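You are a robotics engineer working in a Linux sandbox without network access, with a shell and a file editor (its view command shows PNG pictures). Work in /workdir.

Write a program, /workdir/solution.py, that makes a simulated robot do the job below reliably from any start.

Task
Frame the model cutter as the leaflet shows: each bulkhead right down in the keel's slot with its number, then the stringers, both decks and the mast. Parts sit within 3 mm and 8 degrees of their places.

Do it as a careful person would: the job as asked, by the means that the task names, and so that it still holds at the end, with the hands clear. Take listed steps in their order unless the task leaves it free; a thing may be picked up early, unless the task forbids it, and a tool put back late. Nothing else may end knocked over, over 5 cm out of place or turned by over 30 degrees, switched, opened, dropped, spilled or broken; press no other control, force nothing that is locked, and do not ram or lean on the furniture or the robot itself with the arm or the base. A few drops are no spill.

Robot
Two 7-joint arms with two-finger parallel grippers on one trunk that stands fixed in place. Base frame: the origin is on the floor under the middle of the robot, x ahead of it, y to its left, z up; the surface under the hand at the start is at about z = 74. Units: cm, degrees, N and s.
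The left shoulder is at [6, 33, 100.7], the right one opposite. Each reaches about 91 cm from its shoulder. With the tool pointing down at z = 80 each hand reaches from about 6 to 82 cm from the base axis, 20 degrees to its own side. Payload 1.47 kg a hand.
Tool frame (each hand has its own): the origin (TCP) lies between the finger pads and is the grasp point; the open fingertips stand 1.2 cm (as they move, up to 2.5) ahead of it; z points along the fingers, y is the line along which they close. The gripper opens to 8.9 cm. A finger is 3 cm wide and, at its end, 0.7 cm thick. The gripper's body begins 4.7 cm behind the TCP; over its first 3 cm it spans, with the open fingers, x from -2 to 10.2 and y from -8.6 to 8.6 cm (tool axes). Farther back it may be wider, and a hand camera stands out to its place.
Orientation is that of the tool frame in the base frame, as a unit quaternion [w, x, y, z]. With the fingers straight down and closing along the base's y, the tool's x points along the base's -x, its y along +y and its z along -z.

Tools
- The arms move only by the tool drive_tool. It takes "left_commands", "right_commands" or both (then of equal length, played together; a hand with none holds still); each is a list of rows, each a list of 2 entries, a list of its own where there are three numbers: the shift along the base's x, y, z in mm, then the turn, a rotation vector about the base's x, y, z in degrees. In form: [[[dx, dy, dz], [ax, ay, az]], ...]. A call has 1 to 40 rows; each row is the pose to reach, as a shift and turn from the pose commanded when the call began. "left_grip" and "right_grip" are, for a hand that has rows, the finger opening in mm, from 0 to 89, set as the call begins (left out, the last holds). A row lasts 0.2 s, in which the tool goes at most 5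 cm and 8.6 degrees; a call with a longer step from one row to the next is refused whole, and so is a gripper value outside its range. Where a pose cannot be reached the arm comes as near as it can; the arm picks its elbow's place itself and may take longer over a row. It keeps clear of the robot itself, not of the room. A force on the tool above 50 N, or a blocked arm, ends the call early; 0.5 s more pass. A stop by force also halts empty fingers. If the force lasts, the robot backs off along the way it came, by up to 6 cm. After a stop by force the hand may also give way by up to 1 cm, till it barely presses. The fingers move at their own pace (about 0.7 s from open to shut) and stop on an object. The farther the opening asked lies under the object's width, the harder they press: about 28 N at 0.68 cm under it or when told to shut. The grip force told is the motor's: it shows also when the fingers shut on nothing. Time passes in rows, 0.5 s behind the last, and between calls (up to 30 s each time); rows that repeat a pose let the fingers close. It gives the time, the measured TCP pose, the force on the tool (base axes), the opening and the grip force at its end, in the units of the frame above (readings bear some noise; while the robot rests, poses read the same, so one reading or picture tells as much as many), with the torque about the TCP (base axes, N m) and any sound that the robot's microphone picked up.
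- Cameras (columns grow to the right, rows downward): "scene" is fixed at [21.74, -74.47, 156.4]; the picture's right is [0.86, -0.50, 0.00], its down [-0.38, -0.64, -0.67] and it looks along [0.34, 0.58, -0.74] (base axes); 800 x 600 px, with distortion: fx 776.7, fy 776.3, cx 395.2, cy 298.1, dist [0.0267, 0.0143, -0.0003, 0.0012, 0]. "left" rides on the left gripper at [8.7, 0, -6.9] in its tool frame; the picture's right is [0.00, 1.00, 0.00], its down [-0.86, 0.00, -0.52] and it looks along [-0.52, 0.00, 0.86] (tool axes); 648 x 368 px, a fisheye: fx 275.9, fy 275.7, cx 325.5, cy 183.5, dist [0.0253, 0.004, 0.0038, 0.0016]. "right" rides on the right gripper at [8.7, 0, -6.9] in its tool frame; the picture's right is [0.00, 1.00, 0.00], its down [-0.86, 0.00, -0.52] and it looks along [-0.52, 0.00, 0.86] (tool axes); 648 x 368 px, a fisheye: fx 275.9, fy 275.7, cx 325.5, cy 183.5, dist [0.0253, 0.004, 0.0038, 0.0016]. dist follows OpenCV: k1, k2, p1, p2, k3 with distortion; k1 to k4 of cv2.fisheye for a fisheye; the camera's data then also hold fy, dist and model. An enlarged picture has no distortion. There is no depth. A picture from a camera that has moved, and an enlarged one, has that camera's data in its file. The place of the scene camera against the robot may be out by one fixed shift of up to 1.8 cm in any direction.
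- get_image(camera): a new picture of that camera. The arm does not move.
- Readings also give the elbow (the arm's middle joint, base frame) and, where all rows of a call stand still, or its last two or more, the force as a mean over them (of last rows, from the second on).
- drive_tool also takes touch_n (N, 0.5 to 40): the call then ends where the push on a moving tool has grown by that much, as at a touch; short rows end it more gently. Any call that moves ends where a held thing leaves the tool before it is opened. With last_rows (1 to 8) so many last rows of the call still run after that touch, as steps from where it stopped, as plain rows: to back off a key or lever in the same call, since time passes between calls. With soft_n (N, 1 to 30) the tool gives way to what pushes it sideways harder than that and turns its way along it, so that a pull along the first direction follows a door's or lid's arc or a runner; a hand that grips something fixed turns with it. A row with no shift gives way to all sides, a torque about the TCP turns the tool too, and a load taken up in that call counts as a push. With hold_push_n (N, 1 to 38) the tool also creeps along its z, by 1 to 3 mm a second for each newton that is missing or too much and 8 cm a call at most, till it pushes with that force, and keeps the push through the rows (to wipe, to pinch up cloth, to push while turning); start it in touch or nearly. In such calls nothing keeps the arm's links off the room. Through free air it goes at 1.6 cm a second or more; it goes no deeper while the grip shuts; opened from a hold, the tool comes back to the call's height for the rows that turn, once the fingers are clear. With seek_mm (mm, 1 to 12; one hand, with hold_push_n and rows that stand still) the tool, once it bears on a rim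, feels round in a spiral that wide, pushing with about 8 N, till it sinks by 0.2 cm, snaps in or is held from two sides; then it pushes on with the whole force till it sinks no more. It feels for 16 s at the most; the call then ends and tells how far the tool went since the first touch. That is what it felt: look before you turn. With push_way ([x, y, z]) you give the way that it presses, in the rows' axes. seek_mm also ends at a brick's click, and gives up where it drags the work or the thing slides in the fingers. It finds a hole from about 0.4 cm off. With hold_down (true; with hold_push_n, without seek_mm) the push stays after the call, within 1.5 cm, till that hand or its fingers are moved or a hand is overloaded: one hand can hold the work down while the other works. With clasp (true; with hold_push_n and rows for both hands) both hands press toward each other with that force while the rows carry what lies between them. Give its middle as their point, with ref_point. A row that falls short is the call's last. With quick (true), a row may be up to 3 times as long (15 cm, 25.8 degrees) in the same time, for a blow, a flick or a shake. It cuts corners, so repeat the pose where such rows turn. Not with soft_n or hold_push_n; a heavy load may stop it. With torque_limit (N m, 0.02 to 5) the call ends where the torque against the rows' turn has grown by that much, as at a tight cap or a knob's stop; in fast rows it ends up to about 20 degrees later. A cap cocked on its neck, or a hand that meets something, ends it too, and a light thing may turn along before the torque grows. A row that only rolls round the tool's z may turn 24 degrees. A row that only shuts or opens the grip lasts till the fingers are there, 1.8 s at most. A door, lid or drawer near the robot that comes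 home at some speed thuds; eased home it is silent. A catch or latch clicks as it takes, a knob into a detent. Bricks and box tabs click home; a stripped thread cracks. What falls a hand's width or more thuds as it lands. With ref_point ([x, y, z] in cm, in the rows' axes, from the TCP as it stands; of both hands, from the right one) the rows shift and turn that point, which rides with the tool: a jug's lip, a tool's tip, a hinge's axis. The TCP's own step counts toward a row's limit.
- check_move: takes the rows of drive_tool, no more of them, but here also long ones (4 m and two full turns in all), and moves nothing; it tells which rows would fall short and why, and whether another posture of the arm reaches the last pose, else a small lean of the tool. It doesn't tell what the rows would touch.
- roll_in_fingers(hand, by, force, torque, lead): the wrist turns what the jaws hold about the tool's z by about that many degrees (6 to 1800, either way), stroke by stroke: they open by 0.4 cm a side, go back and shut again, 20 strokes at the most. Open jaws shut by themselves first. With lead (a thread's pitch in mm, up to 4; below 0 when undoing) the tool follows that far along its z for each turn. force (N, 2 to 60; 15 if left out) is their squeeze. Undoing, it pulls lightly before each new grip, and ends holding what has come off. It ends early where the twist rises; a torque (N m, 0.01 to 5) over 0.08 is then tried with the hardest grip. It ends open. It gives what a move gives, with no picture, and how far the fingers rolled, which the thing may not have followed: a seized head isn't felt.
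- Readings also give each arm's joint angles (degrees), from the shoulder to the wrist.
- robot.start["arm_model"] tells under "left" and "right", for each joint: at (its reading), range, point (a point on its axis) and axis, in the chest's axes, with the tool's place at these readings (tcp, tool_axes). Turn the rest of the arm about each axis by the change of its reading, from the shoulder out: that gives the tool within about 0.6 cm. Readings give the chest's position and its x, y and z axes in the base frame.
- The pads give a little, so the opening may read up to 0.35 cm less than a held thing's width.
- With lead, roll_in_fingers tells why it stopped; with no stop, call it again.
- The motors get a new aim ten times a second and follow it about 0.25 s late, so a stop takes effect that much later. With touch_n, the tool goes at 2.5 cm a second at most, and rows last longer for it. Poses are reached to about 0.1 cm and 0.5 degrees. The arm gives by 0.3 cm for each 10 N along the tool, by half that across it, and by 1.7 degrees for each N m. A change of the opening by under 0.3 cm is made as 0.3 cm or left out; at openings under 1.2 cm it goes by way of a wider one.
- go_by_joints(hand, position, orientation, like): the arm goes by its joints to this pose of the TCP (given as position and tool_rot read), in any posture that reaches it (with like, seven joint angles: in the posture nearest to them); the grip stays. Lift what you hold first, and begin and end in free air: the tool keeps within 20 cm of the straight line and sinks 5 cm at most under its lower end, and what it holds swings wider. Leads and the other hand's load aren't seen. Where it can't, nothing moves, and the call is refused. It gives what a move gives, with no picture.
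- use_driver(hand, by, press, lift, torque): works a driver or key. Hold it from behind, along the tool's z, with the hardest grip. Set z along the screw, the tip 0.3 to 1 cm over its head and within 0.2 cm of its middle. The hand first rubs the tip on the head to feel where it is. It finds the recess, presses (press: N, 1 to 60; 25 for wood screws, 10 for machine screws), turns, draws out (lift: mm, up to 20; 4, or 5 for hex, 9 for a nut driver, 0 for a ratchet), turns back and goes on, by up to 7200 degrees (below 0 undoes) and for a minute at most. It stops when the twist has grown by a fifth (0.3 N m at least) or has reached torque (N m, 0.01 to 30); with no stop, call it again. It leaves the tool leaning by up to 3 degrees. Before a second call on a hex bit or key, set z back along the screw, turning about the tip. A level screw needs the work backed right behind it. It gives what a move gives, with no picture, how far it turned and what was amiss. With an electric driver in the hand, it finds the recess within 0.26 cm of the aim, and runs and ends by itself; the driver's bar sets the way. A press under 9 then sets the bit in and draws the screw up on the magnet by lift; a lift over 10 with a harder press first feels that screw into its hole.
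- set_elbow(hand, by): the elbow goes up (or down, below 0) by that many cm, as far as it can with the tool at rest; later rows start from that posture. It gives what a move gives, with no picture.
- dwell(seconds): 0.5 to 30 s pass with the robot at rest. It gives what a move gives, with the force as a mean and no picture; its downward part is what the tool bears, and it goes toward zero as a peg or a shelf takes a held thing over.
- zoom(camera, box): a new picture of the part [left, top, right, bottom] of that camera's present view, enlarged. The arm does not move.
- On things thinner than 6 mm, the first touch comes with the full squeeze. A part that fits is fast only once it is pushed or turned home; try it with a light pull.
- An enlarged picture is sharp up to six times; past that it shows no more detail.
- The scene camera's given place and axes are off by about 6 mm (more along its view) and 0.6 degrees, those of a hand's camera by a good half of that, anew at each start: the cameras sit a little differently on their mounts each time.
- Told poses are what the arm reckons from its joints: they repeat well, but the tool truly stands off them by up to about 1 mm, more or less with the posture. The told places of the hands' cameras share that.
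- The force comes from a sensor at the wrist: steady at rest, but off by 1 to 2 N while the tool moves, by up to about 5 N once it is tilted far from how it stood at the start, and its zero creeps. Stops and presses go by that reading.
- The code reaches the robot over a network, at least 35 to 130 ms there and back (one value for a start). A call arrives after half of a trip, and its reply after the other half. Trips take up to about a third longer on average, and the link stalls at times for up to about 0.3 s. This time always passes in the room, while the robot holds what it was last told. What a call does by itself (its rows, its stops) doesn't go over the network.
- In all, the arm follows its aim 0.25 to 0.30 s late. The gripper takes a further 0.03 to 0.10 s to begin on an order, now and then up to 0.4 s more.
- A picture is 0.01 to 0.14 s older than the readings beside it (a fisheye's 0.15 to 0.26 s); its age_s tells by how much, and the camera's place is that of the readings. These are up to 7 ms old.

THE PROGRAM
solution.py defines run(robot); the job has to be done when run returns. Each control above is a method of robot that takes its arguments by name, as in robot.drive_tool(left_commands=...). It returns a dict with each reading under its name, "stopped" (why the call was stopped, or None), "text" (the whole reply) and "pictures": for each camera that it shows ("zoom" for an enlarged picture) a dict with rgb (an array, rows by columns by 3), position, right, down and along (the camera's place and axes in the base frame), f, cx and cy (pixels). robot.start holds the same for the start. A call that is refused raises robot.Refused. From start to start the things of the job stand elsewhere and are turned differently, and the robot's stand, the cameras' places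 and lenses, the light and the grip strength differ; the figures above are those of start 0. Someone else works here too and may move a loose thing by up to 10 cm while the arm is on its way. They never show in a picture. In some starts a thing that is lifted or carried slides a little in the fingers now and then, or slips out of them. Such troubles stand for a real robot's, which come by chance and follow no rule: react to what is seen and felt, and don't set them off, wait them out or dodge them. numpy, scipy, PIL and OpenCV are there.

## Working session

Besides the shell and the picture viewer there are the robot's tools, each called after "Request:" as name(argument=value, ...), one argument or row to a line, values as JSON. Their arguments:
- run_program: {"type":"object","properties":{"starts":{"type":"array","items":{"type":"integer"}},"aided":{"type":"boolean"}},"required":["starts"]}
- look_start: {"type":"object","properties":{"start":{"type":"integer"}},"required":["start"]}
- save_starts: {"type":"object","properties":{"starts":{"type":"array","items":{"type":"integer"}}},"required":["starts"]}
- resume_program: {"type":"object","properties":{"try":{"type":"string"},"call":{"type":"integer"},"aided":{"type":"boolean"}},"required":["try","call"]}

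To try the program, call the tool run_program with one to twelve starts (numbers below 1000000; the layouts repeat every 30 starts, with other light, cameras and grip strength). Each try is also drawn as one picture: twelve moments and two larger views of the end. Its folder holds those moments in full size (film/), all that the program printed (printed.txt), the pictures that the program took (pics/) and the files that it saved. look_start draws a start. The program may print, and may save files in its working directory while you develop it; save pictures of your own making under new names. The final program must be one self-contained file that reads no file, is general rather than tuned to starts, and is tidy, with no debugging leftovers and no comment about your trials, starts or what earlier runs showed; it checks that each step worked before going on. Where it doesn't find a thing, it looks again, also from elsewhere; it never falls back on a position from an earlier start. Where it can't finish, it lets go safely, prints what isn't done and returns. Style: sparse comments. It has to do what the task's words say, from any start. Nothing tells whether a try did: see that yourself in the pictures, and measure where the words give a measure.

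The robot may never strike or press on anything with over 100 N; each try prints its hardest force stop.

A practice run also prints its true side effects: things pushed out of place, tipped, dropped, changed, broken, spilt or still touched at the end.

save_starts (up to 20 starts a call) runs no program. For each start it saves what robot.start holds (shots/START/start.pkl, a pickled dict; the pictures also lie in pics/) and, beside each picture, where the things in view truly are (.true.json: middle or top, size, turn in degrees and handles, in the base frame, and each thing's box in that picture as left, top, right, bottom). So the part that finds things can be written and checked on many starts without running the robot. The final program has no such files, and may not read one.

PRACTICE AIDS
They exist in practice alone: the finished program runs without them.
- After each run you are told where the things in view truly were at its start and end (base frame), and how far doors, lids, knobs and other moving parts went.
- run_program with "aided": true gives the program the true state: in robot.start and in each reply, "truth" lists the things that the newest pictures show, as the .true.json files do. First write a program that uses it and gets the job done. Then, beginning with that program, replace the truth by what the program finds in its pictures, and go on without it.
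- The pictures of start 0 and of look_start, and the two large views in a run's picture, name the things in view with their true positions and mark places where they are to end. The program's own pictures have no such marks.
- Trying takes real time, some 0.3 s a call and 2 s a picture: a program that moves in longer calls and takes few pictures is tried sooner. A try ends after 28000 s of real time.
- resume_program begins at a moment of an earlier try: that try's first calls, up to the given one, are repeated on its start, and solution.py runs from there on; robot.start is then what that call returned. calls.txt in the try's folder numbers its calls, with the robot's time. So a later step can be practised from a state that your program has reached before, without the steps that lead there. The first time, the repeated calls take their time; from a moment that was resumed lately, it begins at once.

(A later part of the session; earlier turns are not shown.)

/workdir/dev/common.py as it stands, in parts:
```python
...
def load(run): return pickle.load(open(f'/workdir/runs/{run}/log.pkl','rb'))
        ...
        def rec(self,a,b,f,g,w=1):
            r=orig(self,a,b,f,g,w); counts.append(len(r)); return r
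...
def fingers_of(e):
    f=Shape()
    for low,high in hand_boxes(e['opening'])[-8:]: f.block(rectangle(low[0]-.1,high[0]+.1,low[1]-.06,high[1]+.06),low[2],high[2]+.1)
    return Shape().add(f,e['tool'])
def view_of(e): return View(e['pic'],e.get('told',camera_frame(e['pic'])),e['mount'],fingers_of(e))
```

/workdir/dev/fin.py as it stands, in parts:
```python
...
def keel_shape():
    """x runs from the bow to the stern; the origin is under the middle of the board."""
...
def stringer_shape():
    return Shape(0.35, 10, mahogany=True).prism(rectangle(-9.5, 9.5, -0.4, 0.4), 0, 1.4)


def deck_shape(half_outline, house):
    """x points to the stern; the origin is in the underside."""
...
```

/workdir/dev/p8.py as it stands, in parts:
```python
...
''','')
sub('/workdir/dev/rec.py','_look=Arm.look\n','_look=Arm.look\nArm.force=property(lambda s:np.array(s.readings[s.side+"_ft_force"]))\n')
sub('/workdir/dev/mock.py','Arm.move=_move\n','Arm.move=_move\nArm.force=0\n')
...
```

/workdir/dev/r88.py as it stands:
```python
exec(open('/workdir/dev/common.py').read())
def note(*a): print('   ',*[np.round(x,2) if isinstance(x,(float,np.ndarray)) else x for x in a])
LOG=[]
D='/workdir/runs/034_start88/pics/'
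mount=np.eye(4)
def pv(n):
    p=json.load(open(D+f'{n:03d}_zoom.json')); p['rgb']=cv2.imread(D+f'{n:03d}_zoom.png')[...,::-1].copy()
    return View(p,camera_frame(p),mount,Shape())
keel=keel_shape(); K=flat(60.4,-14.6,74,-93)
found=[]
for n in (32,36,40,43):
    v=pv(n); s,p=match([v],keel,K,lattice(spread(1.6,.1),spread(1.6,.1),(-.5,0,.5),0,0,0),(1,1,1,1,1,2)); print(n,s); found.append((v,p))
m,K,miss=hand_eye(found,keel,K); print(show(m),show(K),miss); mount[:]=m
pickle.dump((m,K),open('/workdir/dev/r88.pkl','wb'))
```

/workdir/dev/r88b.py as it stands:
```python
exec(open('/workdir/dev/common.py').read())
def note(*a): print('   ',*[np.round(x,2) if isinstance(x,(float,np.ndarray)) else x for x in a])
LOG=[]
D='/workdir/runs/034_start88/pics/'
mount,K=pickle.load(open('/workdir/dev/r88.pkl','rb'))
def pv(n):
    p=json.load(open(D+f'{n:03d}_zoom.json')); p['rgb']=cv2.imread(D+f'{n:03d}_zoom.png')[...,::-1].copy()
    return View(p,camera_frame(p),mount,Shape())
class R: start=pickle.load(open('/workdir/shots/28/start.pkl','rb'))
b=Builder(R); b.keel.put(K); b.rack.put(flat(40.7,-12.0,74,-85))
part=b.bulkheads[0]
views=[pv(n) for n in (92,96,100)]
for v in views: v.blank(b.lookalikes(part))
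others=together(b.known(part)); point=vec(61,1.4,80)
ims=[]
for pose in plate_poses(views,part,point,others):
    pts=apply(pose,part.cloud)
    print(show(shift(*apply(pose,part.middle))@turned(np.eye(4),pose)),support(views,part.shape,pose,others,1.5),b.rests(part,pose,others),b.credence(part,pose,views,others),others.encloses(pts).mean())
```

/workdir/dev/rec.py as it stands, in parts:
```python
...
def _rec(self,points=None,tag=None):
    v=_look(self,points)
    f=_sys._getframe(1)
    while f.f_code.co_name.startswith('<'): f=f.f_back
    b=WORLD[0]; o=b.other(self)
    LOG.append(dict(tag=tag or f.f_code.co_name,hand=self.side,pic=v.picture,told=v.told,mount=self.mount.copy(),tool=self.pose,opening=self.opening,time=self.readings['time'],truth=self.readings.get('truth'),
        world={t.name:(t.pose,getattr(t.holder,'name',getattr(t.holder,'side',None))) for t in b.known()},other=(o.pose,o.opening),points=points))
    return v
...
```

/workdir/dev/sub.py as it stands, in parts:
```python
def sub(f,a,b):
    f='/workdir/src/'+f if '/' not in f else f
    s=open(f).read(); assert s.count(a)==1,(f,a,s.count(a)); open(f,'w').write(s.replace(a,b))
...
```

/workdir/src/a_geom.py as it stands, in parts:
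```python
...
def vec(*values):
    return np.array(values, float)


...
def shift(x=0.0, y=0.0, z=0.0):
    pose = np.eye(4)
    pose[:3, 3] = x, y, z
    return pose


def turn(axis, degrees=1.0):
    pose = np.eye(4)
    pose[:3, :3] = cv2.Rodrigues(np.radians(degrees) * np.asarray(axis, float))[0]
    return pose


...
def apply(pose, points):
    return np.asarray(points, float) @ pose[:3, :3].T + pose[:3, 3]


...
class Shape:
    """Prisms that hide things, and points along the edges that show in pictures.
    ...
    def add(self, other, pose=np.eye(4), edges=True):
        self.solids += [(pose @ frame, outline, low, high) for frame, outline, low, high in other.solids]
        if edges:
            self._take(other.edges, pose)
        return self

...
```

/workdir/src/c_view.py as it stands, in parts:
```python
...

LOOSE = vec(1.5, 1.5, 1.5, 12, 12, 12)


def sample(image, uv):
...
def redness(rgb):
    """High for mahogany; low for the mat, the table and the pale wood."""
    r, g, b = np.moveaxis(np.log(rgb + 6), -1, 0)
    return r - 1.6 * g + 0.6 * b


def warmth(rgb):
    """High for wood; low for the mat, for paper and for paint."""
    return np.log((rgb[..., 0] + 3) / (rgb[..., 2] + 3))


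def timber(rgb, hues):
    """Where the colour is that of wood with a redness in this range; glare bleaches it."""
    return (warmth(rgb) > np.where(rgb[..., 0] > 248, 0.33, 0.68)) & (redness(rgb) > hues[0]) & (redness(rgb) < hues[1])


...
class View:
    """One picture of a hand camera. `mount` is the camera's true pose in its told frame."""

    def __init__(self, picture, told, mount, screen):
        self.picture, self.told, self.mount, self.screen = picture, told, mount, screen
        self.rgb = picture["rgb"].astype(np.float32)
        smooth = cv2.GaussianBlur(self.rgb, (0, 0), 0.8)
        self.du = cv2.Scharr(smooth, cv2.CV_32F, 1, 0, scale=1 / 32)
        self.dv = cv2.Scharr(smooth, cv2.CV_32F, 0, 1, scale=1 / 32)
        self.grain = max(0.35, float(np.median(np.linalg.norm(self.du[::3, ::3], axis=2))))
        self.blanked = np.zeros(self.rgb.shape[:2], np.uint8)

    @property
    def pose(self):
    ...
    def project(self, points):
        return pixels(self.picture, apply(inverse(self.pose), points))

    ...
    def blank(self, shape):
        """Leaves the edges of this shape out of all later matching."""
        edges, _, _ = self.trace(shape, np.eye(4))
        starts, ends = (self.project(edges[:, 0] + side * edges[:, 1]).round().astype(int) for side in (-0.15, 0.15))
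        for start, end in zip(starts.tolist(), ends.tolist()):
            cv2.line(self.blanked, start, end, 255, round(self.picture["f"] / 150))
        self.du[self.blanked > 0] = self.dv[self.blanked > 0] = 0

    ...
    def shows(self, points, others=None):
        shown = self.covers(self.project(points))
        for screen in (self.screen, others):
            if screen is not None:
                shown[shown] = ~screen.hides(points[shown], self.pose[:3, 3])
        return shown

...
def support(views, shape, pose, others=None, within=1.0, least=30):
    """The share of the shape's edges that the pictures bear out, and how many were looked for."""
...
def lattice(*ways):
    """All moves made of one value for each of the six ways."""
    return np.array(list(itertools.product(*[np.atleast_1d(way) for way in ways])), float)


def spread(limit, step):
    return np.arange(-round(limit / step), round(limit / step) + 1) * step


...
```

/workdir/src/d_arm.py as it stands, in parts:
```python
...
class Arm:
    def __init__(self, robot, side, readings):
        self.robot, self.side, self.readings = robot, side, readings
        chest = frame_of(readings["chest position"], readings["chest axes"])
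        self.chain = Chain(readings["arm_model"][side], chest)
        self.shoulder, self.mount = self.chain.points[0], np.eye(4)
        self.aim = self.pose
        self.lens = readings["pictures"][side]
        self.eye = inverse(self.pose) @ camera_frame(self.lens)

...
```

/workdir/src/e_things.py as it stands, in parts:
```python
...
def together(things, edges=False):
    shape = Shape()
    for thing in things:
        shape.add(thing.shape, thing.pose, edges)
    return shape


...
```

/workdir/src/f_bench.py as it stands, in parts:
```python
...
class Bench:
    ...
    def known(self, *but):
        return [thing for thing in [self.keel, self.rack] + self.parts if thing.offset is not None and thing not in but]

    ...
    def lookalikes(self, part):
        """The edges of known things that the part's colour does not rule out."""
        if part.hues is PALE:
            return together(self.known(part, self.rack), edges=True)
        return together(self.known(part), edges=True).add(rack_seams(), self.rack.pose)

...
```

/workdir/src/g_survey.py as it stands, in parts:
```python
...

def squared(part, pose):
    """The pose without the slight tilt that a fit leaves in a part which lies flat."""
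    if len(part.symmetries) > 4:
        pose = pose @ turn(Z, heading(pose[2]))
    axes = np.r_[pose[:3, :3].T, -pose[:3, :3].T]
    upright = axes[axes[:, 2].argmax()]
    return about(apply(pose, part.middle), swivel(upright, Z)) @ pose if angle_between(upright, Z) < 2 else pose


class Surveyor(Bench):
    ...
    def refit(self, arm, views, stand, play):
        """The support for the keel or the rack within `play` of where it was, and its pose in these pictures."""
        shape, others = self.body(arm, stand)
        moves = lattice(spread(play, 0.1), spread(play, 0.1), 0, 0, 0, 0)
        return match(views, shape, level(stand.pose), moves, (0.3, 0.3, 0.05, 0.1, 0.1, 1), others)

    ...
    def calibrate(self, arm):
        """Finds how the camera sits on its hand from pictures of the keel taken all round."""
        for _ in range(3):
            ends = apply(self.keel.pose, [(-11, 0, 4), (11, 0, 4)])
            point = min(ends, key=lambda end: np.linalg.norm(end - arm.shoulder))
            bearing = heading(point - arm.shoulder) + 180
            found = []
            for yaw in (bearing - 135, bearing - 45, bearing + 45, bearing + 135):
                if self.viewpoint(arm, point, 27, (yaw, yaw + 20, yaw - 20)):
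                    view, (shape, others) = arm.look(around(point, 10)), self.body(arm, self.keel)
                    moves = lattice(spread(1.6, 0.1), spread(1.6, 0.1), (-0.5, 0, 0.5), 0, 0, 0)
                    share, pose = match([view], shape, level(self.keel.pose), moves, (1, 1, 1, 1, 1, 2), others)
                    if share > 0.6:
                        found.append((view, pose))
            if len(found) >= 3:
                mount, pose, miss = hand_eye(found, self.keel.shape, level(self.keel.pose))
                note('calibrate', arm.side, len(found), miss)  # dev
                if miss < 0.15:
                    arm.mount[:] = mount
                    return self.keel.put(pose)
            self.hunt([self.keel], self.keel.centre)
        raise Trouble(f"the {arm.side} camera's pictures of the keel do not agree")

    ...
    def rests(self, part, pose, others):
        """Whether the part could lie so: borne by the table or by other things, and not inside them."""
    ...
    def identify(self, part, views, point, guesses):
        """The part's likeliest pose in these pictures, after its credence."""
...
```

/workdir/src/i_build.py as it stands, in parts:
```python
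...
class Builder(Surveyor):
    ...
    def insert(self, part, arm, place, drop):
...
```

```bash
cd /workdir; python3 - <<'E'
import json,glob,numpy as np
fs=sorted(glob.glob('runs/034_start88/pics/*_zoom.json'),key=lambda f:int(f.split('/')[-1].split('_')[0]))
for f in fs:
    n=int(f.split('/')[-1].split('_')[0])
    if 75<n<260:
        p=json.load(open(f)); 
        print(n,np.round(np.array(p['position'])+30*np.array(p['along']),1),np.round(p['along'],2),p['f'])
E
```

```text
80 [35.4 -5.6 68.8] [-0.05  0.51 -0.86] 1407.4
92 [58.4  0.2 77. ] [-0.52 -0.   -0.86] 602.8
96 [58.6 -0.  77. ] [ 0.26  0.44 -0.86] 702.0
100 [58.4  0.  77. ] [ 0.26 -0.45 -0.85] 704.0
104 [55.1 -2.6 75.9] [-0.52 -0.   -0.86] 602.8
107 [55.3 -2.8 75.8] [ 0.26  0.45 -0.86] 699.6
111 [55.  -2.8 75.9] [ 0.26 -0.45 -0.85] 704.0
115 [60.1  0.2 77. ] [-0.47  0.22 -0.86] 669.9
118 [60.1 -0.  77. ] [ 0.26  0.44 -0.86] 704.0
122 [59.9 -0.1 77. ] [ 0.26 -0.45 -0.85] 704.0
126 [55.  -2.6 75.8] [-0.52 -0.   -0.86] 600.1
129 [55.3 -2.8 75.8] [ 0.26  0.45 -0.86] 699.6
133 [55.  -2.8 75.9] [ 0.26 -0.45 -0.85] 704.0
137 [45.   0.3 77. ] [-0.52  0.   -0.86] 602.8
140 [45.  0. 77.] [ 0.25  0.45 -0.86] 703.3
143 [44.8 -0.  77. ] [ 0.26 -0.45 -0.86] 704.7
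149 [60.2 16.  77. ] [-0.52 -0.   -0.86] 611.0
152 [60.1 15.9 77. ] [ 0.26  0.45 -0.86] 708.2
156 [60.1 16.  77.1] [ 0.26 -0.45 -0.85] 706.8
160 [53.3 28.8 75.7] [-0.52 -0.   -0.85] 607.9
163 [53.2 28.8 75.7] [ 0.26  0.45 -0.86] 709.3
166 [53.1 29.  75.7] [ 0.26 -0.45 -0.86] 706.8
172 [ 60.  -15.9  77. ] [-0.51 -0.   -0.86] 602.8
175 [ 60.1 -15.9  77. ] [ 0.26  0.45 -0.86] 699.6
178 [ 59.9 -16.   77.1] [ 0.26 -0.45 -0.85] 704.0
182 [75.1  0.2 77.1] [-0.16  0.17 -0.97] 616.0
185 [75.1 -0.1 77. ] [ 0.41  0.52 -0.75] 656.4
188 [74.9  0.  77. ] [ 0.42 -0.37 -0.83] 698.9
194 [45.1 16.  77. ] [-0.52 -0.   -0.85] 610.0
197 [45.  15.9 77. ] [ 0.26  0.45 -0.86] 709.3
200 [45.1 16.1 77. ] [ 0.26 -0.45 -0.86] 706.8
204 [50.8 29.3 75. ] [-0.52 -0.   -0.85] 607.2
207 [50.7 29.2 75. ] [ 0.26  0.45 -0.86] 709.3
210 [50.8 29.4 75.1] [ 0.26 -0.45 -0.85] 705.7
216 [ 45.  -15.8  77. ] [-0.52 -0.   -0.86] 603.8
219 [ 45.2 -16.1  77. ] [ 0.26  0.44 -0.86] 702.0
222 [ 44.9 -16.   77. ] [ 0.26 -0.45 -0.85] 700.6
226 [75.  16.1 77. ] [-0.04  0.34 -0.94] 605.1
229 [75.1 16.  77. ] [ 0.4   0.54 -0.74] 656.2
232 [74.9 16.1 77. ] [ 0.55 -0.24 -0.8 ] 701.3
235 [ 75.  -15.8  77. ] [-0.28 -0.17 -0.94] 673.0
240 [ 75.2 -16.   77. ] [ 0.26  0.45 -0.86] 698.6
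243 [ 74.9 -16.   77. ] [ 0.42 -0.3  -0.86] 730.1
246 [30.1  0.2 77. ] [-0.51 -0.   -0.86] 606.6
249 [30.2  0.1 77. ] [ 0.05  0.52 -0.86] 605.3
253 [29.9 -0.  77. ] [ 0.26 -0.45 -0.85] 700.6
256 [ 28.6 -18.2  77.5] [-0.52 -0.   -0.86] 602.8
259 [ 28.7 -18.4  77.5] [ 0.26  0.44 -0.86] 703.0
```

```bash
cd /workdir; cat >> dev/r88b.py <<'E'
E
python3 - <<'E'
s=open('/workdir/dev/r88b.py').read().split("views=[pv(n)")[0]
open('/workdir/dev/r88c.py','w').write(s+'''
others=together(b.known(part))
P=shift(55.125,-2.707,75.826)@turn(vec(83.56,-38.213,-37.968))@shift(*-part.middle)
for ns in ((92,96,100),(104,107,111),(126,129,133)):
    views=[pv(n) for n in ns]
    print([b.refit(b.right,views,s,.4)[0] for s in (b.keel,b.rack)])
    for v in views: v.blank(b.lookalikes(part))
    c,pose=b.identify(part,views,vec(55.1,-2.7,75.8),[P]); print(c)
    pts=apply(pose,part.cloud)
    for v in views:
        col=sample(v.rgb,v.project(pts))[v.shows(pts,others)]
        print(np.median(col,0),np.percentile(warmth(col),[10,50,90]),np.percentile(redness(col),[10,50,90]),timber(col,part.hues).mean())
    print(support(views,part.shape,pose,others,1.5),b.rests(part,pose,others))
''')
E
time python3 dev/r88c.py;  python3 - <<'E'
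import cv2,numpy as np
ims=[cv2.imread(f'/workdir/runs/034_start88/pics/{n}_zoom.png') for n in ('104','107','111')]
cv2.imwrite('/workdir/dev/m.png',np.hstack(ims))
E
```

```text
[np.float64(0.8582402234636871), np.float64(0.49167822468793343)]
      identify bulkhead 1 2 0.88 [ 53.02  -4.55  75.84  83.56 -38.21 -37.97]
0.8781725888324873
[183.053 141.094  89.109] [0.49  0.698 0.765] [-0.026 -0.009  0.061] 0.611764705882353
[188.    146.918  93.844] [0.434 0.677 0.74 ] [-0.027 -0.009  0.042] 0.4934640522875817
[176.467 136.022  84.161] [0.469 0.708 0.887] [-0.027 -0.012  0.099] 0.6751824817518248
(np.float64(0.8781725888324873), 591) True
[np.float64(0.8704081632653061), np.float64(0.44914756025867136)]
      identify bulkhead 1 2 0 False
      identify bulkhead 1 38 0 False
0Traceback (most recent call last):
  File "/workdir/dev/r88c.py", line 20, in <module>
    pts=apply(pose,part.cloud)
  File "/workdir/src/a_geom.py", line 72, in apply
    return np.asarray(points, float) @ pose[:3, :3].T + pose[:3, 3]
                                       ~~~~^^^^^^^^
TypeError: 'NoneType' object is not subscriptable

real	0m15.799s
user	0m15.816s
sys	0m0.203s
```

View /workdir/dev/m.png

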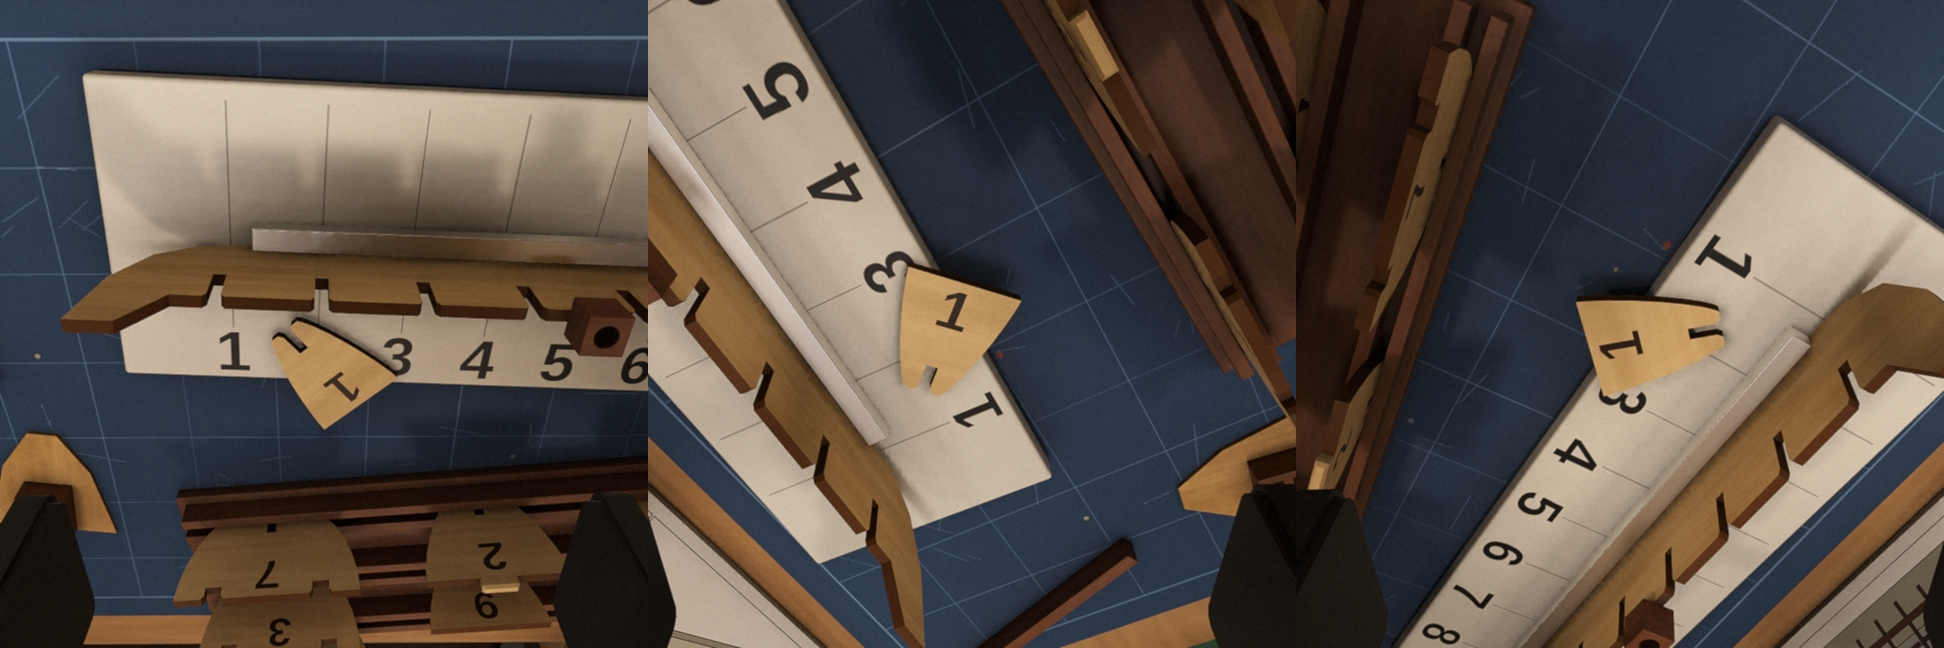

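```bash
cd /workdir; ls runs/*/log.pkl | wc -l; du -sh runs; grep -n "timber\|warmth\|redness\|hues" src/*.py | cut -c1-170; cat > dev/col.py <<'E'
exec(open('/workdir/dev/common.py').read())
keel=keel_shape(); fore=deck_shape([(-3.7, 0.8), (-1.1, 2.5), (3.7, 3.8)], 1.75); aft=deck_shape([(-3.5, 4.4), (1.3, 3.4), (3.5, 2.6)], -1.55)
board=lattice(spread(20,1),(-3.2,-2.4,2.4,3.5,5,6),1.5); side=lattice(spread(15,1),(-.27,.27),(3,3.8,4.5))
def col(v,shape,pose,pts,others=None):
    p=apply(pose,pts); s=v.shows(p,Shape().add(shape,pose)); return sample(v.rgb,v.project(p[s])) if s.sum()>3 else np.zeros((0,3))
def st(c): return '   --   --   --  ---' if len(c)<4 else f'{np.median(warmth(c)):5.2f} {np.percentile(warmth(c),90):4.2f} {np.median(redness(c)):5.2f} {np.median(c[:,0]):3.0f}'
seen=set(); out=[]
for f in sorted(glob.glob('/workdir/runs/*/log.pkl'),reverse=True):
    run=f.split('/')[-2]; n=run.split('start')[1]
    if n in seen or int(run[:3])<24: continue
    try: L=pickle.load(open(f,'rb'))
    except Exception: continue
    if len(L)<60: continue
    seen.add(n)
    for hand in ('left','right'):
        B=[];S=[];Dk=[];St=[]
        m=[e['mount'] for e in L if e['hand']==hand][-1]
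        for e in L:
            if e['hand']!=hand: continue
            if e['tag']=='calibrate':
                K=[x for x in L if x['tag']=='read_rack'][0]['world']['keel'][0]
                v=view_of({**e,'mount':m}); B.append(col(v,keel,K,board)); S.append(col(v,keel,K,side))
            if e['tag'] in('locate','insert','review') and 'deck' in e.get('name',''):
                v=view_of(e); sh,pts=(fore,lattice((-2.5,-2,-1.5,-1),spread(.9,.3),.32)) if 'fore' in e['name'] else (aft,lattice((1.5,2,2.5),spread(2,.5),.32))
                Dk.append(col(v,sh,e['part'],pts))
            if e['tag'] in('locate',) and 'stringer' in e.get('name',''):
                St.append(col(view_of(e),stringer_shape(),e['part'],lattice(spread(8,.5),0,1.42)))
        cat=lambda l:np.concatenate(l+[np.zeros((0,3))])
        out.append((run,hand,cat(B),cat(S),Dk,St))
        print(run.ljust(13),hand[0],'board',st(cat(B)),'| side',st(cat(S)),'| deck',' '.join(f'{np.median(warmth(d)):.2f}/{np.median(d[:,0]):.0f}' for d in Dk if len(d)>3),'| str',' '.join(f'{np.median(warmth(d)):.2f}/{np.median(redness(d)):.2f}' for d in St if len(d)>3),flush=True)
pickle.dump(out,open('/workdir/dev/col.pkl','wb'))
E
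timeout 550 python3 dev/col.py > dev/col.txt; wc -l dev/col.txt; sort -k4 -n dev/col.txt | awk 'NR<=14 || NR%8==0' | cut -c1-170;  sort -k4 -n dev/col.txt | tail -8 | cut -c1-170
```

```text
122
21G	runs
src/c_view.py:29:def redness(rgb):
src/c_view.py:35:def warmth(rgb):
src/c_view.py:40:def timber(rgb, hues):
src/c_view.py:41:    """Where the colour is that of wood with a redness in this range; glare bleaches it."""
src/c_view.py:42:    return (warmth(rgb) > np.where(rgb[..., 0] > 248, 0.33, 0.68)) & (redness(rgb) > hues[0]) & (redness(rgb) < hues[1])
src/c_view.py:83:    def edges_of(self, hues):
src/c_view.py:84:        """The gradients beside wood of these hues, squared as complex numbers and in units of the grain."""
src/c_view.py:85:        wood = cv2.medianBlur(np.uint8(timber(cv2.blur(self.rgb, (3, 3)), hues)), 7)
src/c_view.py:239:    red = cv2.GaussianBlur(redness(image), (0, 0), 0.7)
src/c_view.py:300:def clear_edges(view, hues, uv, size):
src/c_view.py:302:    gradients, maps = view.edges_of(hues), []
src/c_view.py:322:    maps = clear_edges(view, part.hues, view.project(eye + rays), int(0.9 * cell * view.picture["f"]) * 2 + 1)
src/c_view.py:385:    def __init__(self, view, hues, halves):
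src/c_view.py:387:        gradients = view.edges_of(hues)
src/c_view.py:439:        strips.append(Strips(view, part.hues, range(int(0.3 * scale), int(1.0 * scale))))
src/e_things.py:33:    def __init__(self, name, shape, grips, seats, symmetries, hues, mouth, slack=0.0, axis=None):
src/e_things.py:37:        self.hues, self.painted, self.ends = hues, np.zeros(len(self.cloud), bool), None
src/f_bench.py:57:        if part.hues is PALE:
src/g_survey.py:196:        if len(wood) < 20 or timber(wood, part.hues).mean() < 0.5:
src/g_survey.py:198:        if len(paint) > 20 and np.median(warmth(wood)) < np.median(warmth(paint)) + 0.15:
118 dev/col.txt
026_start45   l board  0.24 0.27  0.02 175 | side  0.77 0.88  0.03 108 | deck  | str 0.82/0.25
032_start62   l board  0.24 0.28 -0.00 199 | side  0.79 0.88  0.00 130 | deck 0.93/162 0.94/152 | str 0.89/0.24
027_start37   l board  0.26 0.31  0.01 222 | side  0.82 0.90  0.01 162 | deck  | str 
027_start58   l board  0.26 0.31  0.02 192 | side  0.84 0.93  0.03 114 | deck  | str 0.86/0.27
031_start64   l board  0.26 0.32 -0.00 174 | side  0.81 0.93  0.01 111 | deck 0.91/157 | str 
033_start70   r board  0.26 0.48 -0.02 254 | side  0.97 1.01  0.05 203 | deck 1.03/229 1.17/217 0.83/255 1.05/254 0.80/255 1.01/255 | str 0.99/0.30
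027_start57   l board  0.28 0.32 -0.04 188 | side  0.73 0.89 -0.04 125 | deck 0.91/119 0.95/160 | str 0.86/0.21
032_start74   l board  0.28 0.31  0.03 174 | side  0.84 0.89  0.04 114 | deck 1.00/122 0.98/157 | str 
027_start37   r board  0.29 0.42  0.05 206 | side  0.93 1.00  0.04 116 | deck  | str 
027_start59   l board  0.29 0.33  0.00 180 | side  0.81 0.95 -0.00 138 | deck  | str 
032_start68   r board  0.29 0.42  0.01 236 | side  0.92 0.98  0.02 150 | deck 1.06/172 0.98/219 1.08/148 1.18/113 0.79/254 1.02/197 0.85/235 1.00/214 | str 0.94/0.26 0.87
027_start58   r board  0.30 0.42  0.04 185 | side  0.94 1.01  0.04 102 | deck 0.90/202 0.99/163 1.12/89 1.16/107 0.91/190 1.02/164 0.91/199 1.04/148 | str 0.86/0.27
027_start59   r board  0.30 0.42  0.03 190 | side  0.90 0.97  0.02 134 | deck 1.00/147 0.97/164 1.02/143 1.04/133 0.94/193 1.03/170 0.94/177 1.02/183 | str 0.92/0.27 0.89
032_start112  l board  0.30 0.36 -0.02 183 | side  0.88 0.96 -0.01 120 | deck  | str 1.00/0.23
026_start35   r board  0.31 0.46  0.01 250 | side  0.99 1.03  0.04 157 | deck 0.89/255 1.02/220 1.17/149 1.19/165 0.78/255 1.05/228 0.83/255 1.04/253 | str 0.88/0.28
026_start52   r board  0.32 0.50 -0.02 254 | side  0.98 1.04  0.01 167 | deck 1.05/242 1.00/255 1.15/167 1.22/153 0.89/254 1.07/223 0.81/255 1.08/224 | str 0.96/0.25
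026_start56   l board  0.33 0.39  0.04 239 | side  0.92 0.99  0.04 174 | deck 0.92/249 1.04/211 | str 
033_start97   l board  0.34 0.40  0.01 231 | side  0.89 0.97  0.02 157 | deck  | str 
032_start55   r board  0.36 0.46  0.01 199 | side  0.94 1.06  0.01 131 | deck 1.04/127 1.04/170 1.05/150 1.07/153 1.03/190 1.11/162 1.03/197 1.12/169 | str 1.02/0.26
027_start51   r board  0.37 0.47  0.01 170 | side  0.97 1.01  0.01 103 | deck 1.06/145 1.07/137 1.19/90 1.19/88 1.01/174 1.11/143 1.00/171 1.09/158 | str 1.02/0.26 1.00/0
031_start30   r board  0.38 0.49  0.04 190 | side  1.00 1.07  0.04 120 | deck 1.15/126 1.08/172 1.20/130 1.21/141 1.05/197 1.11/183 1.03/205 1.11/182 | str 1.19/0.28
033_start136  l board  0.38 0.45  0.05 203 | side  0.96 1.11  0.07 119 | deck  | str 1.05/0.29
027_start34   r board  0.39 0.50  0.05 177 | side  0.99 1.05  0.05 119 | deck 1.07/155 1.09/165 1.13/147 1.25/93 1.02/203 1.13/159 1.02/186 1.13/171 | str 0.97/0.30
032_start63   l board  0.40 0.45  0.02 206 | side  0.93 1.06  0.03 126 | deck  | str 
027_start46   r board  0.41 0.53  0.03 201 | side  0.99 1.07  0.03 125 | deck 0.88/150 1.70/122 1.04/221 1.02/224 1.25/98 1.04/226 1.14/193 1.05/215 1.14/178 | str 1.06/0
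027_start46   l board  0.43 0.51  0.04 207 | side  0.97 1.27  0.05 141 | deck 1.04/206 1.11/185 1.25/146 0.80/119 | str 
027_start51   l board  0.45 0.51  0.04 243 | side  1.00 1.09  0.06 147 | deck  | str 
031_start44   l board  0.44 0.48  0.07 201 | side  0.95 1.07  0.08 142 | deck 1.16/138 1.16/165 | str 
027_start51   l board  0.45 0.51  0.04 243 | side  1.00 1.09  0.06 147 | deck  | str 
032_start94   l board  0.45 0.52  0.06 230 | side  1.01 1.17  0.06 166 | deck 1.14/191 1.18/196 | str 0.94/0.30
033_start71   r board  0.45 0.56  0.03 188 | side  1.08 1.15  0.03 118 | deck 1.18/149 1.21/128 1.09/221 1.20/164 1.10/204 1.20/171 | str 1.12/0.26 0.99/0.27
033_start69   l board  0.46 0.52  0.08 216 | side  1.07 1.27  0.08 147 | deck 1.14/206 1.14/186 | str 1.08/0.32
027_start31   r board  0.47 0.59  0.08 212 | side  1.09 1.19  0.09 131 | deck 1.24/151 1.19/156 1.23/162 1.17/180 1.23/130 1.14/205 1.25/163 1.13/227 1.24/162 | str 1.07/
033_start73   r board  0.48 0.57  0.04 204 | side  0.97 1.16  0.04 137 | deck 1.12/192 1.22/140 1.26/105 1.14/174 1.12/188 1.09/204 1.16/163 1.09/218 | str 1.16/0.29
033_start75   l board  0.52 0.57  0.07 232 | side  1.04 1.20  0.08 150 | deck 1.13/213 1.24/180 | str 1.20/0.33
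```

```bash
cd /workdir; cp -r src old/src11; cat dev/sb.py; cat dev/e11.py; grep -n "View(" src/*.py dev/mock.py dev/common.py; python3 - <<'E'
import pickle,numpy as np
w=lambda c:np.log((c[:,0]+3)/(c[:,2]+3))
R=[]
for run,h,B,S,Dk,St in pickle.load(open('/workdir/dev/col.pkl','rb')):
    ok=B[:,0]<248
    dk=[np.median(w(d)) for d in Dk if len(d)>3 and np.median(d[:,0])<245]; st=[np.median(w(d)) for d in St if len(d)>3]
    R.append((np.median(w(B)),np.median(w(B[ok])),np.percentile(w(B),95),np.median(w(S)),min(dk,default=np.nan),min(st,default=np.nan),ok.mean()))
R=np.array(R); np.set_printoptions(precision=2,suppress=True)
for name,ref in (('board',R[:,0]),('unclipped',R[:,1]),('side',R[:,3]),('none',0*R[:,0])):
    print(name,*[np.nanpercentile(R[:,k]-ref,[0,5,50,95,100]) for k in (2,4,5)])
print(np.sort(R[:,6])[:12])
E
```

```text
# sb.py cols run:idx ...  stringer outline overlays
exec(open('/workdir/dev/common.py').read())
ims=[]
for a in sys.argv[2:]:
    run,i=a.split(':'); e=load(run)[int(i)]; v=view_of(e)
    im=np.ascontiguousarray((255*(e['pic']['rgb']/255)**.7).astype(np.uint8))
    P=[(e['part'],(0,255,0))] if 'stringer' in e.get('name','') else [(w[0],(255,255,0)) for k,w in e['world'].items() if 'stringer' in k]
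    for T,c in P:
        ed,uv,n=v.trace(stringer_shape(),T); off,w=v.snap(uv,n,2)
        for p,o,ww in zip(uv,off,w): cv2.circle(im,tuple(p.round().astype(int).tolist()),2,c if abs(o)<1 and ww>.3 else (255,0,0),-1)
    cv2.putText(im,a[4:]+' '+e['tag'],(5,20),0,.6,(0,255,255),2); ims.append(im)
grid(ims,int(sys.argv[1]))
def run(robot):
    BUDGET[0]=330
    def job(b):
        b.survey()
        seed=int(abs(b.keel.pose[0,3])*1000); r=np.random.default_rng(seed)
        D={f'bulkhead {r.integers(1,10)}':['lift'],'first stringer':[r.choice(['lift','way','hover'])],'fore deck':['lift'],'aft deck':[r.choice(['lift','way'])],'mast':['lift']}
        with_drops(b,D,seed)
        for part in b.parts:
            n=len(LOG); b.fit_part(part); save()
            if part.holder is not b.keel: print('FAILED',part.name,len(LOG)-n)
        for a in b.arms: b.stand_clear(a)
    dev_run(robot,job)
src/d_arm.py:195:        return View(picture, told, self.mount, Shape().add(fingers, self.pose))
dev/common.py:81:def view_of(e): return View(e['pic'],e.get('told',camera_frame(e['pic'])),e['mount'],fingers_of(e))
board [0.04 0.05 0.11 0.17 0.24] [0.36 0.59 0.64 0.72 0.77] [0.42 0.47 0.6  0.69 0.83]
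unclipped [0.03 0.04 0.08 0.15 0.18] [0.35 0.55 0.63 0.7  0.72] [0.41 0.45 0.58 0.68 0.8 ]
side [-0.57 -0.53 -0.49 -0.43 -0.38] [-0.18 -0.07  0.04  0.17  0.22] [-0.19 -0.14 -0.01  0.14  0.2 ]
none [0.28 0.34 0.47 0.56 0.61] [0.8  0.9  1.02 1.13 1.16] [0.75 0.82 0.96 1.1  1.2 ]
[0.32 0.32 0.39 0.41 0.42 0.47 0.47 0.47 0.51 0.51 0.52 0.52]
```

```bash
cd /workdir; python3 - <<'E'
import sys; sys.path.insert(0,'dev')
from sub import sub
sub('src/c_view.py','''def timber(rgb, hues):
    """Where the colour is that of wood with a redness in this range; glare bleaches it."""
    return (warmth(rgb) > np.where(rgb[..., 0] > 248, 0.33, 0.68)) & (redness(rgb) > hues[0]) & (redness(rgb) < hues[1])
''','''def timber(rgb, hues, cast):
    """Where the colour is that of wood with a redness in this range; glare bleaches it."""
    warm = warmth(rgb) > np.where(rgb[..., 0] > GLARE, 0.33, cast + 0.27)
    return warm & (redness(rgb) > hues[0]) & (redness(rgb) < hues[1])
''')
sub('src/c_view.py','''LOOSE = vec(1.5, 1.5, 1.5, 12, 12, 12)
''','''LOOSE = vec(1.5, 1.5, 1.5, 12, 12, 12)
GLARE = 248
''')
sub('src/c_view.py','''    """One picture of a hand camera. `mount` is the camera's true pose in its told frame."""

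    def __init__(self, picture, told, mount, screen):
        self.picture, self.told, self.mount, self.screen = picture, told, mount, screen
''','''    """One picture of a hand camera. `mount` is the camera's true pose in its told frame, `cast` the warmth of white."""

    def __init__(self, picture, told, mount, screen, cast):
        self.picture, self.told, self.mount, self.screen, self.cast = picture, told, mount, screen, cast
''')
sub('src/c_view.py','timber(cv2.blur(self.rgb, (3, 3)), hues))','timber(cv2.blur(self.rgb, (3, 3)), hues, self.cast))')
sub('src/d_arm.py','self.shoulder, self.mount = self.chain.points[0], np.eye(4)','self.shoulder, self.mount, self.cast = self.chain.points[0], np.eye(4), 0.4')
sub('src/d_arm.py','Shape().add(fingers, self.pose))','Shape().add(fingers, self.pose), self.cast)')
sub('src/g_survey.py','timber(wood, part.hues).mean()','timber(wood, part.hues, views[0].cast).mean()')
sub('src/g_survey.py','''                    arm.mount[:] = mount
''','''                    arm.mount[:], arm.cast = mount, colour_cast(found, self.keel.shape)
''')
sub('src/g_survey.py','''def squared(part, pose):''','''def colour_cast(found, keel):
    """The warmth of the keel's white board, from pictures and the keel's poses in them."""
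    board, colours = lattice(spread(20, 1), (-3.2, -2.4, 2.4, 3.5, 5, 6), 1.5), []
    for view, pose in found:
        points = apply(pose, board)
        colours += list(sample(view.rgb, view.project(points))[view.shows(points, Shape().add(keel, pose))])
    return np.median([warmth(colour) for colour in colours if colour[0] <= GLARE] or [0.4])


def squared(part, pose):''')
sub('dev/common.py',"e['mount'],fingers_of(e))","e['mount'],fingers_of(e),e.get('cast',.4))")
sub('dev/rec.py',"mount=self.mount.copy(),","mount=self.mount.copy(),cast=self.cast,")
E
sed -i 's/mount,Shape())/mount,Shape(),CAST[0])/; s/^LOG=\[\]/LOG=[];CAST=[.4]/' dev/r88.py dev/r88b.py dev/r88c.py
sed -i 's/^m,K,miss=/print(colour_cast(found,keel));m,K,miss=/' dev/r88.py; python3 dev/r88.py; grep -n "view.shows\|View" dev/mock.py | head
```

```text
32 0.9715346534653465
36 0.9727748691099476
40 0.9696132596685083
43 0.9786381842456608
0.2539512
[-0.107 -0.282  0.336 -0.405  0.205  0.143] [ 60.378 -14.551  74.     -0.     -0.    -92.601] 0.020667044522560744
```

```bash
cd /workdir; sed -i 's/CAST=\[.4\]/CAST=[.254]/' dev/r88c.py; sed -i 's/timber(col,part.hues)/timber(col,part.hues,.254)/' dev/r88c.py; python3 dev/r88c.py; cat > dev/col2.py <<'E'
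exec(open('/workdir/dev/common.py').read())
keel=keel_shape()
class R: start=pickle.load(open('/workdir/shots/28/start.pkl','rb'))
b=Builder(R); P={p.name:p for p in b.parts}
out=[]
for f in sorted(glob.glob('/workdir/runs/*/log.pkl'),reverse=True):
    run=f.split('/')[-2]
    try: L=pickle.load(open(f,'rb'))
    except Exception: continue
    rr=[x for x in L if x['tag']=='read_rack']
    if not rr: continue
    cast={}
    for hand in ('left','right'):
        m=[e['mount'] for e in L if e['hand']==hand][-1]
        cast[hand]=colour_cast([(view_of({**e,'mount':m}),rr[0]['world']['keel'][0]) for e in L if e['tag']=='calibrate' and e['hand']==hand],keel)
    for i,e in enumerate(L):
        if e['tag']=='views_round' and 'part' in e:
            part=P[e['name']]; v=view_of(e); pts=apply(e['part'],part.cloud[~part.painted])
            oth=Shape()
            for n,(T,h) in e['world'].items():
                if n!=e['name']: oth.add((P.get(n) or getattr(b,n)).shape,T,False)
            s=support([v],part.shape,e['part'],oth,1.5)[0]
            c=sample(v.rgb,v.project(pts))[v.shows(pts,oth)]
            if s>.7 and len(c)>40:
                k=cast[e['hand']]
                out.append((timber(c,part.hues,k).mean(),timber(c,part.hues,.41).mean(),k,np.median(warmth(c)),np.median(redness(c)),np.median(c[:,0]),s,run,i,e['name']))
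out.sort()
print(len(out))
for o in out[:30]: print(np.array(o[:7]),*o[7:])
print(np.percentile([o[0] for o in out],[1,5,25,50]),np.percentile([o[1] for o in out],[1,5,25,50]))
E
timeout 560 python3 dev/col2.py
```

```text
[np.float64(0.8582402234636871), np.float64(0.49167822468793343)]
      identify bulkhead 1 2 0.88 [ 53.02  -4.55  75.84  83.56 -38.21 -37.97]
0.8781725888324873
[183.053 141.094  89.109] [0.49  0.698 0.765] [-0.026 -0.009  0.061] 0.8431372549019608
[188.    146.918  93.844] [0.434 0.677 0.74 ] [-0.027 -0.009  0.042] 0.8464052287581699
[176.467 136.022  84.161] [0.469 0.708 0.887] [-0.027 -0.012  0.099] 0.8102189781021898
(np.float64(0.8781725888324873), 591) True
[np.float64(0.8704081632653061), np.float64(0.44914756025867136)]
      identify bulkhead 1 2 0.89 [ 53.02  -4.54  75.86  83.78 -38.08 -37.9 ]
0.8885191347753744
[178.312 137.574  86.965] [0.478 0.695 0.771] [-0.027 -0.011  0.066] 0.7809187279151943
[188.719 149.975  98.658] [0.425 0.636 0.699] [-0.031 -0.017  0.027] 0.7978723404255319
[183.023 143.645  92.957] [0.442 0.669 0.839] [-0.029 -0.013  0.087] 0.7805755395683454
(np.float64(0.8885191347753744), 601) True
[np.float64(0.8729131175468484), np.float64(0.47950819672131145)]
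      identify bulkhead 1 2 0.89 [ 53.01  -4.54  75.84  83.93 -38.   -37.99]
0.8910891089108911
[195.125 150.18   95.75 ] [0.478 0.689 0.77 ] [-0.024 -0.009  0.071] 0.7894736842105263
[198.016 157.828 104.656] [0.431 0.632 0.696] [-0.03  -0.015  0.03 ] 0.7686832740213523
[183.403 144.312  91.771] [0.458 0.67  0.813] [-0.03  -0.014  0.1  ] 0.7653429602888087
(np.float64(0.8910891089108911), 606) TrueTraceback (most recent call last):
  File "/workdir/dev/col2.py", line 14, in <module>
    m=[e['mount'] for e in L if e['hand']==hand][-1]
      ~~~~~~~~~~~~~~~~~~~~~~~~~~~~~~~~~~~~~~~~~~^^^^
IndexError: list index out of range
```

```bash
cd /workdir; sed -i "s/^    if not rr: continue/    if not rr or len({e['hand'] for e in L if e['tag']=='calibrate'})<2: continue/" dev/col2.py; timeout 570 python3 dev/col2.py
```

```text
Traceback (most recent call last):
  File "/workdir/dev/col2.py", line 15, in <module>
    cast[hand]=colour_cast([(view_of({**e,'mount':m}),rr[0]['world']['keel'][0]) for e in L if e['tag']=='calibrate' and e['hand']==hand],keel)
                                                      ~~~~~^^^^^^^^^
KeyError: 'world'
```

```bash
cd /workdir; sed -i "s/^    if not rr or len/    if not rr or 'world' not in rr[0] or len/" dev/col2.py; timeout 570 python3 dev/col2.py
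```

```text
627
[  0.      0.      0.293   0.804   0.234 127.796   0.802] 021_start27 50 bulkhead 1
[  0.      0.      0.322   0.827   0.223 153.094   0.748] 021_start25 153 bulkhead 9
[  0.      0.      0.322   0.894   0.24  106.544   0.859] 021_start25 84 bulkhead 9
[  0.      0.      0.322   0.926   0.227 132.562   0.812] 021_start25 119 bulkhead 9
[  0.      0.      0.322   0.945   0.239 125.963   0.862] 021_start25 118 bulkhead 9
[  0.      0.      0.322   0.977   0.246 100.779   0.783] 021_start25 148 bulkhead 9
[  0.      0.      0.322   1.      0.236 108.48    0.856] 021_start25 94 bulkhead 9
[  0.002   0.002   0.322   1.006   0.241 105.438   0.861] 021_start25 149 bulkhead 9
[  0.006   0.006   0.322   0.983   0.241 129.117   0.867] 021_start25 73 bulkhead 9
[  0.007   0.007   0.322   0.878   0.238 127.876   0.827] 021_start25 106 bulkhead 9
[  0.01    0.01    0.293   0.849   0.221 145.604   0.895] 021_start27 64 bulkhead 1
[  0.015   0.015   0.293   0.877   0.228 157.625   0.852] 021_start27 61 bulkhead 1
[ 0.016  0.016  0.322  1.052  0.238 87.969  0.762] 021_start25 87 bulkhead 9
[  0.018   0.018   0.293   0.934   0.233 151.719   0.783] 021_start27 57 bulkhead 1
[ 0.02   0.02   0.322  1.037  0.246 81.691  0.767] 021_start25 88 bulkhead 9
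[  0.02    0.02    0.293   0.9     0.233 125.916   0.878] 021_start27 69 bulkhead 1
[  0.023   0.023   0.293   0.957   0.241 131.648   0.795] 021_start27 27 bulkhead 1
[  0.027   0.027   0.293   0.813   0.222 140.203   0.923] 021_start27 60 bulkhead 1
[  0.028   0.028   0.293   0.803   0.222 148.795   0.835] 021_start27 29 bulkhead 1
[  0.029   0.029   0.293   0.819   0.226 151.438   0.741] 021_start27 44 bulkhead 1
[  0.029   0.029   0.293   0.903   0.231 148.361   0.723] 021_start27 30 bulkhead 1
[  0.036   0.036   0.293   0.926   0.23  138.867   0.864] 021_start27 65 bulkhead 1
[ 0.038  0.031  0.322  0.883  0.236 76.404  0.949] 021_start25 145 bulkhead 9
[  0.038   0.      0.322   0.838   0.221 109.28    0.83 ] 021_start25 77 bulkhead 9
[  0.038   0.038   0.293   0.821   0.224 138.705   0.919] 021_start27 68 bulkhead 1
[  0.045   0.045   0.293   0.866   0.227 124.023   0.792] 021_start27 32 bulkhead 1
[ 0.047  0.003  0.322  0.835  0.229 92.801  0.824] 021_start25 146 bulkhead 9
[  0.062   0.058   0.293   0.813   0.216 159.828   0.758] 021_start27 56 bulkhead 1
[  0.069   0.069   0.293   0.963   0.24  125.438   0.74 ] 021_start27 45 bulkhead 1
[  0.084   0.084   0.293   0.925   0.226 126.618   0.894] 021_start27 53 bulkhead 1
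[0.001 0.181 0.831 0.894] [0.    0.155 0.808 0.876]
```

```bash
cd /workdir; sed -i "s/^    try: L=/    if int(run[:3])<23: continue\n    try: L=/; s/out\[:30\]/out[:14]/" dev/col2.py; timeout 570 python3 dev/col2.py; grep -n "zoom\|get_image" runs/034_start88/calls.txt | awk '{print $1,$2}' | awk 'NR>1{ if ($1-p>4) print "gap before call",$1,$2, $1-p} {p=$1}' | head -40
```

```text
309
[  0.529   0.55    0.449   0.924   0.104 200.359   0.942] 033_start70 62 bulkhead 9
[  0.667   0.663   0.35    0.927   0.08  109.42    0.914] 026_start56 27 bulkhead 1
[ 0.68   0.642  0.382  0.903  0.288 75.527  0.993] 031_start38 88 second stringer
[  0.688   0.696   0.449   0.922   0.098 208.754   0.853] 033_start70 63 bulkhead 9
[  0.689   0.689   0.449   1.069   0.106 179.99    0.93 ] 033_start70 61 bulkhead 9
[ 0.694  0.691  0.386  0.933  0.078 93.301  0.946] 027_start76 26 bulkhead 1
[  0.72    0.729   0.438   0.888   0.048 137.086   0.816] 027_start57 27 bulkhead 1
[  0.721   0.71    0.402   0.861   0.23  129.938   0.93 ] 031_start82 68 first stringer
[ 0.725  0.646  0.324  0.814  0.25  87.817  0.764] 033_start136 74 second stringer
[ 0.728  0.712  0.383  0.877  0.237 81.144  0.905] 033_start97 71 second stringer
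[ 0.732  0.732  0.413  0.924  0.255 84.071  0.99 ] 027_start46 86 second stringer
[ 0.733  0.719  0.35   0.981  0.087 94.844  0.927] 026_start56 29 bulkhead 1
[  0.738   0.728   0.402   0.857   0.229 136.066   0.93 ] 031_start82 72 first stringer
[  0.74    0.73    0.402   0.844   0.233 136.261   0.945] 031_start82 64 first stringer
[0.688 0.744 0.836 0.893] [0.665 0.729 0.823 0.884]
gap before call 10:10 22.3 5
gap before call 24:24 48.8 5
gap before call 72:72 138.4 10
gap before call 119:119 304.6 5
gap before call 139:139 390.3 5
gap before call 159:159 463.0 5
gap before call 179:179 550.3 5
gap before call 242:242 760.2 5
gap before call 253:253 790.8 5
gap before call 372:372 1265.4 8
gap before call 383:383 1288.1 9
gap before call 388:388 1299.9 5
gap before call 396:396 1322.9 8
gap before call 415:415 1362.5 9
gap before call 420:420 1369.9 5
gap before call 428:428 1389.2 8
gap before call 439:439 1413.5 9
gap before call 444:444 1420.9 5
gap before call 453:453 1438.0 9
gap before call 471:471 1475.4 8
gap before call 490:490 1516.1 9
gap before call 495:495 1528.3 5
gap before call 503:503 1551.5 8
gap before call 514:514 1574.5 9
gap before call 519:519 1586.5 5
gap before call 527:527 1609.6 8
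gap before call 549:549 1652.3 9
gap before call 554:554 1660.4 5
gap before call 562:562 1679.5 8
gap before call 573:573 1701.8 9
gap before call 578:578 1710.1 5
gap before call 586:586 1729.3 8
gap before call 597:597 1752.3 9
gap before call 657:657 1942.8 5
gap before call 677:677 2033.1 5
gap before call 697:697 2113.4 5
gap before call 717:717 2208.2 5
gap before call 774:774 2411.2 5
gap before call 785:785 2457.6 5
gap before call 934:934 3123.2 7
```

```bash
cd /workdir; sed -i 's/timber(wood, part.hues, views\[0\].cast).mean() < 0.5/timber(wood, part.hues, views[0].cast).mean() < 0.4/' src/g_survey.py; sed -n 915,945p runs/034_start88/calls.txt | tr '\n' ';'; python3 - <<'E'
import json,glob,numpy as np
fs=sorted(glob.glob('runs/034_start88/pics/*_zoom.json'),key=lambda f:int(f.split('/')[-1].split('_')[0]))
z=[l.split() for l in open('runs/034_start88/calls.txt') if 'zoom' in l]
print(len(fs),len(z))
for f,c in zip(fs,z):
    n=int(f.split('/')[-1].split('_')[0])
    if 915<int(c[0])<945:
        p=json.load(open(f)); 
        print(c,n,np.round(np.array(p['position'])+30*np.array(p['along']),1),np.round(p['along'],2),p['f'])
E
```

```text
915 3032.0 s zoom;916 3034.6 s go_by_joints;917 3035.8 s drive_tool;918 3035.9 s zoom;919 3040.6 s go_by_joints;920 3041.8 s drive_tool;921 3042.0 s zoom;922 3074.6 s go_by_joints;923 3075.9 s drive_tool;924 3076.0 s zoom;925 3079.1 s go_by_joints;926 3080.3 s drive_tool;927 3080.5 s zoom;928 3110.2 s go_by_joints;929 3111.4 s drive_tool;930 3114.3 s go_by_joints;931 3116.4 s go_by_joints;932 3122.1 s drive_tool;933 3123.1 s drive_tool;934 3123.2 s zoom;935 3125.1 s drive_tool;936 3127.9 s go_by_joints;937 3130.8 s go_by_joints;938 3132.2 s drive_tool;939 3133.6 s go_by_joints;940 3134.8 s drive_tool;941 3134.9 s zoom;942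 3138.0 s go_by_joints;943 3139.3 s drive_tool;944 3139.4 s zoom;945 3140.7 s drive_tool;456 456
['918', '3035.9', 's', 'zoom'] 984 [ 30.2 -32.   77. ] [-0.13  0.51 -0.85] 616.5
['921', '3042.0', 's', 'zoom'] 987 [ 29.9 -32.1  77. ] [ 0.26 -0.45 -0.85] 700.6
['924', '3076.0', 's', 'zoom'] 991 [ 35.7 -38.8  76.7] [-0.52 -0.01 -0.86] 602.8
['927', '3080.5', 's', 'zoom'] 994 [ 35.7 -38.9  76.7] [ 0.26 -0.45 -0.85] 699.6
['934', '3123.2', 's', 'zoom'] 1001 [ 46.3 -44.6  71.2] [ 0.66 -0.51 -0.56] 1199.6
['941', '3134.9', 's', 'zoom'] 1008 [ 38.  -38.1  76.5] [-0.52  0.   -0.86] 602.1
['944', '3139.4', 's', 'zoom'] 1011 [ 38.1 -38.4  76.4] [ 0.08  0.48 -0.88] 733.8
```

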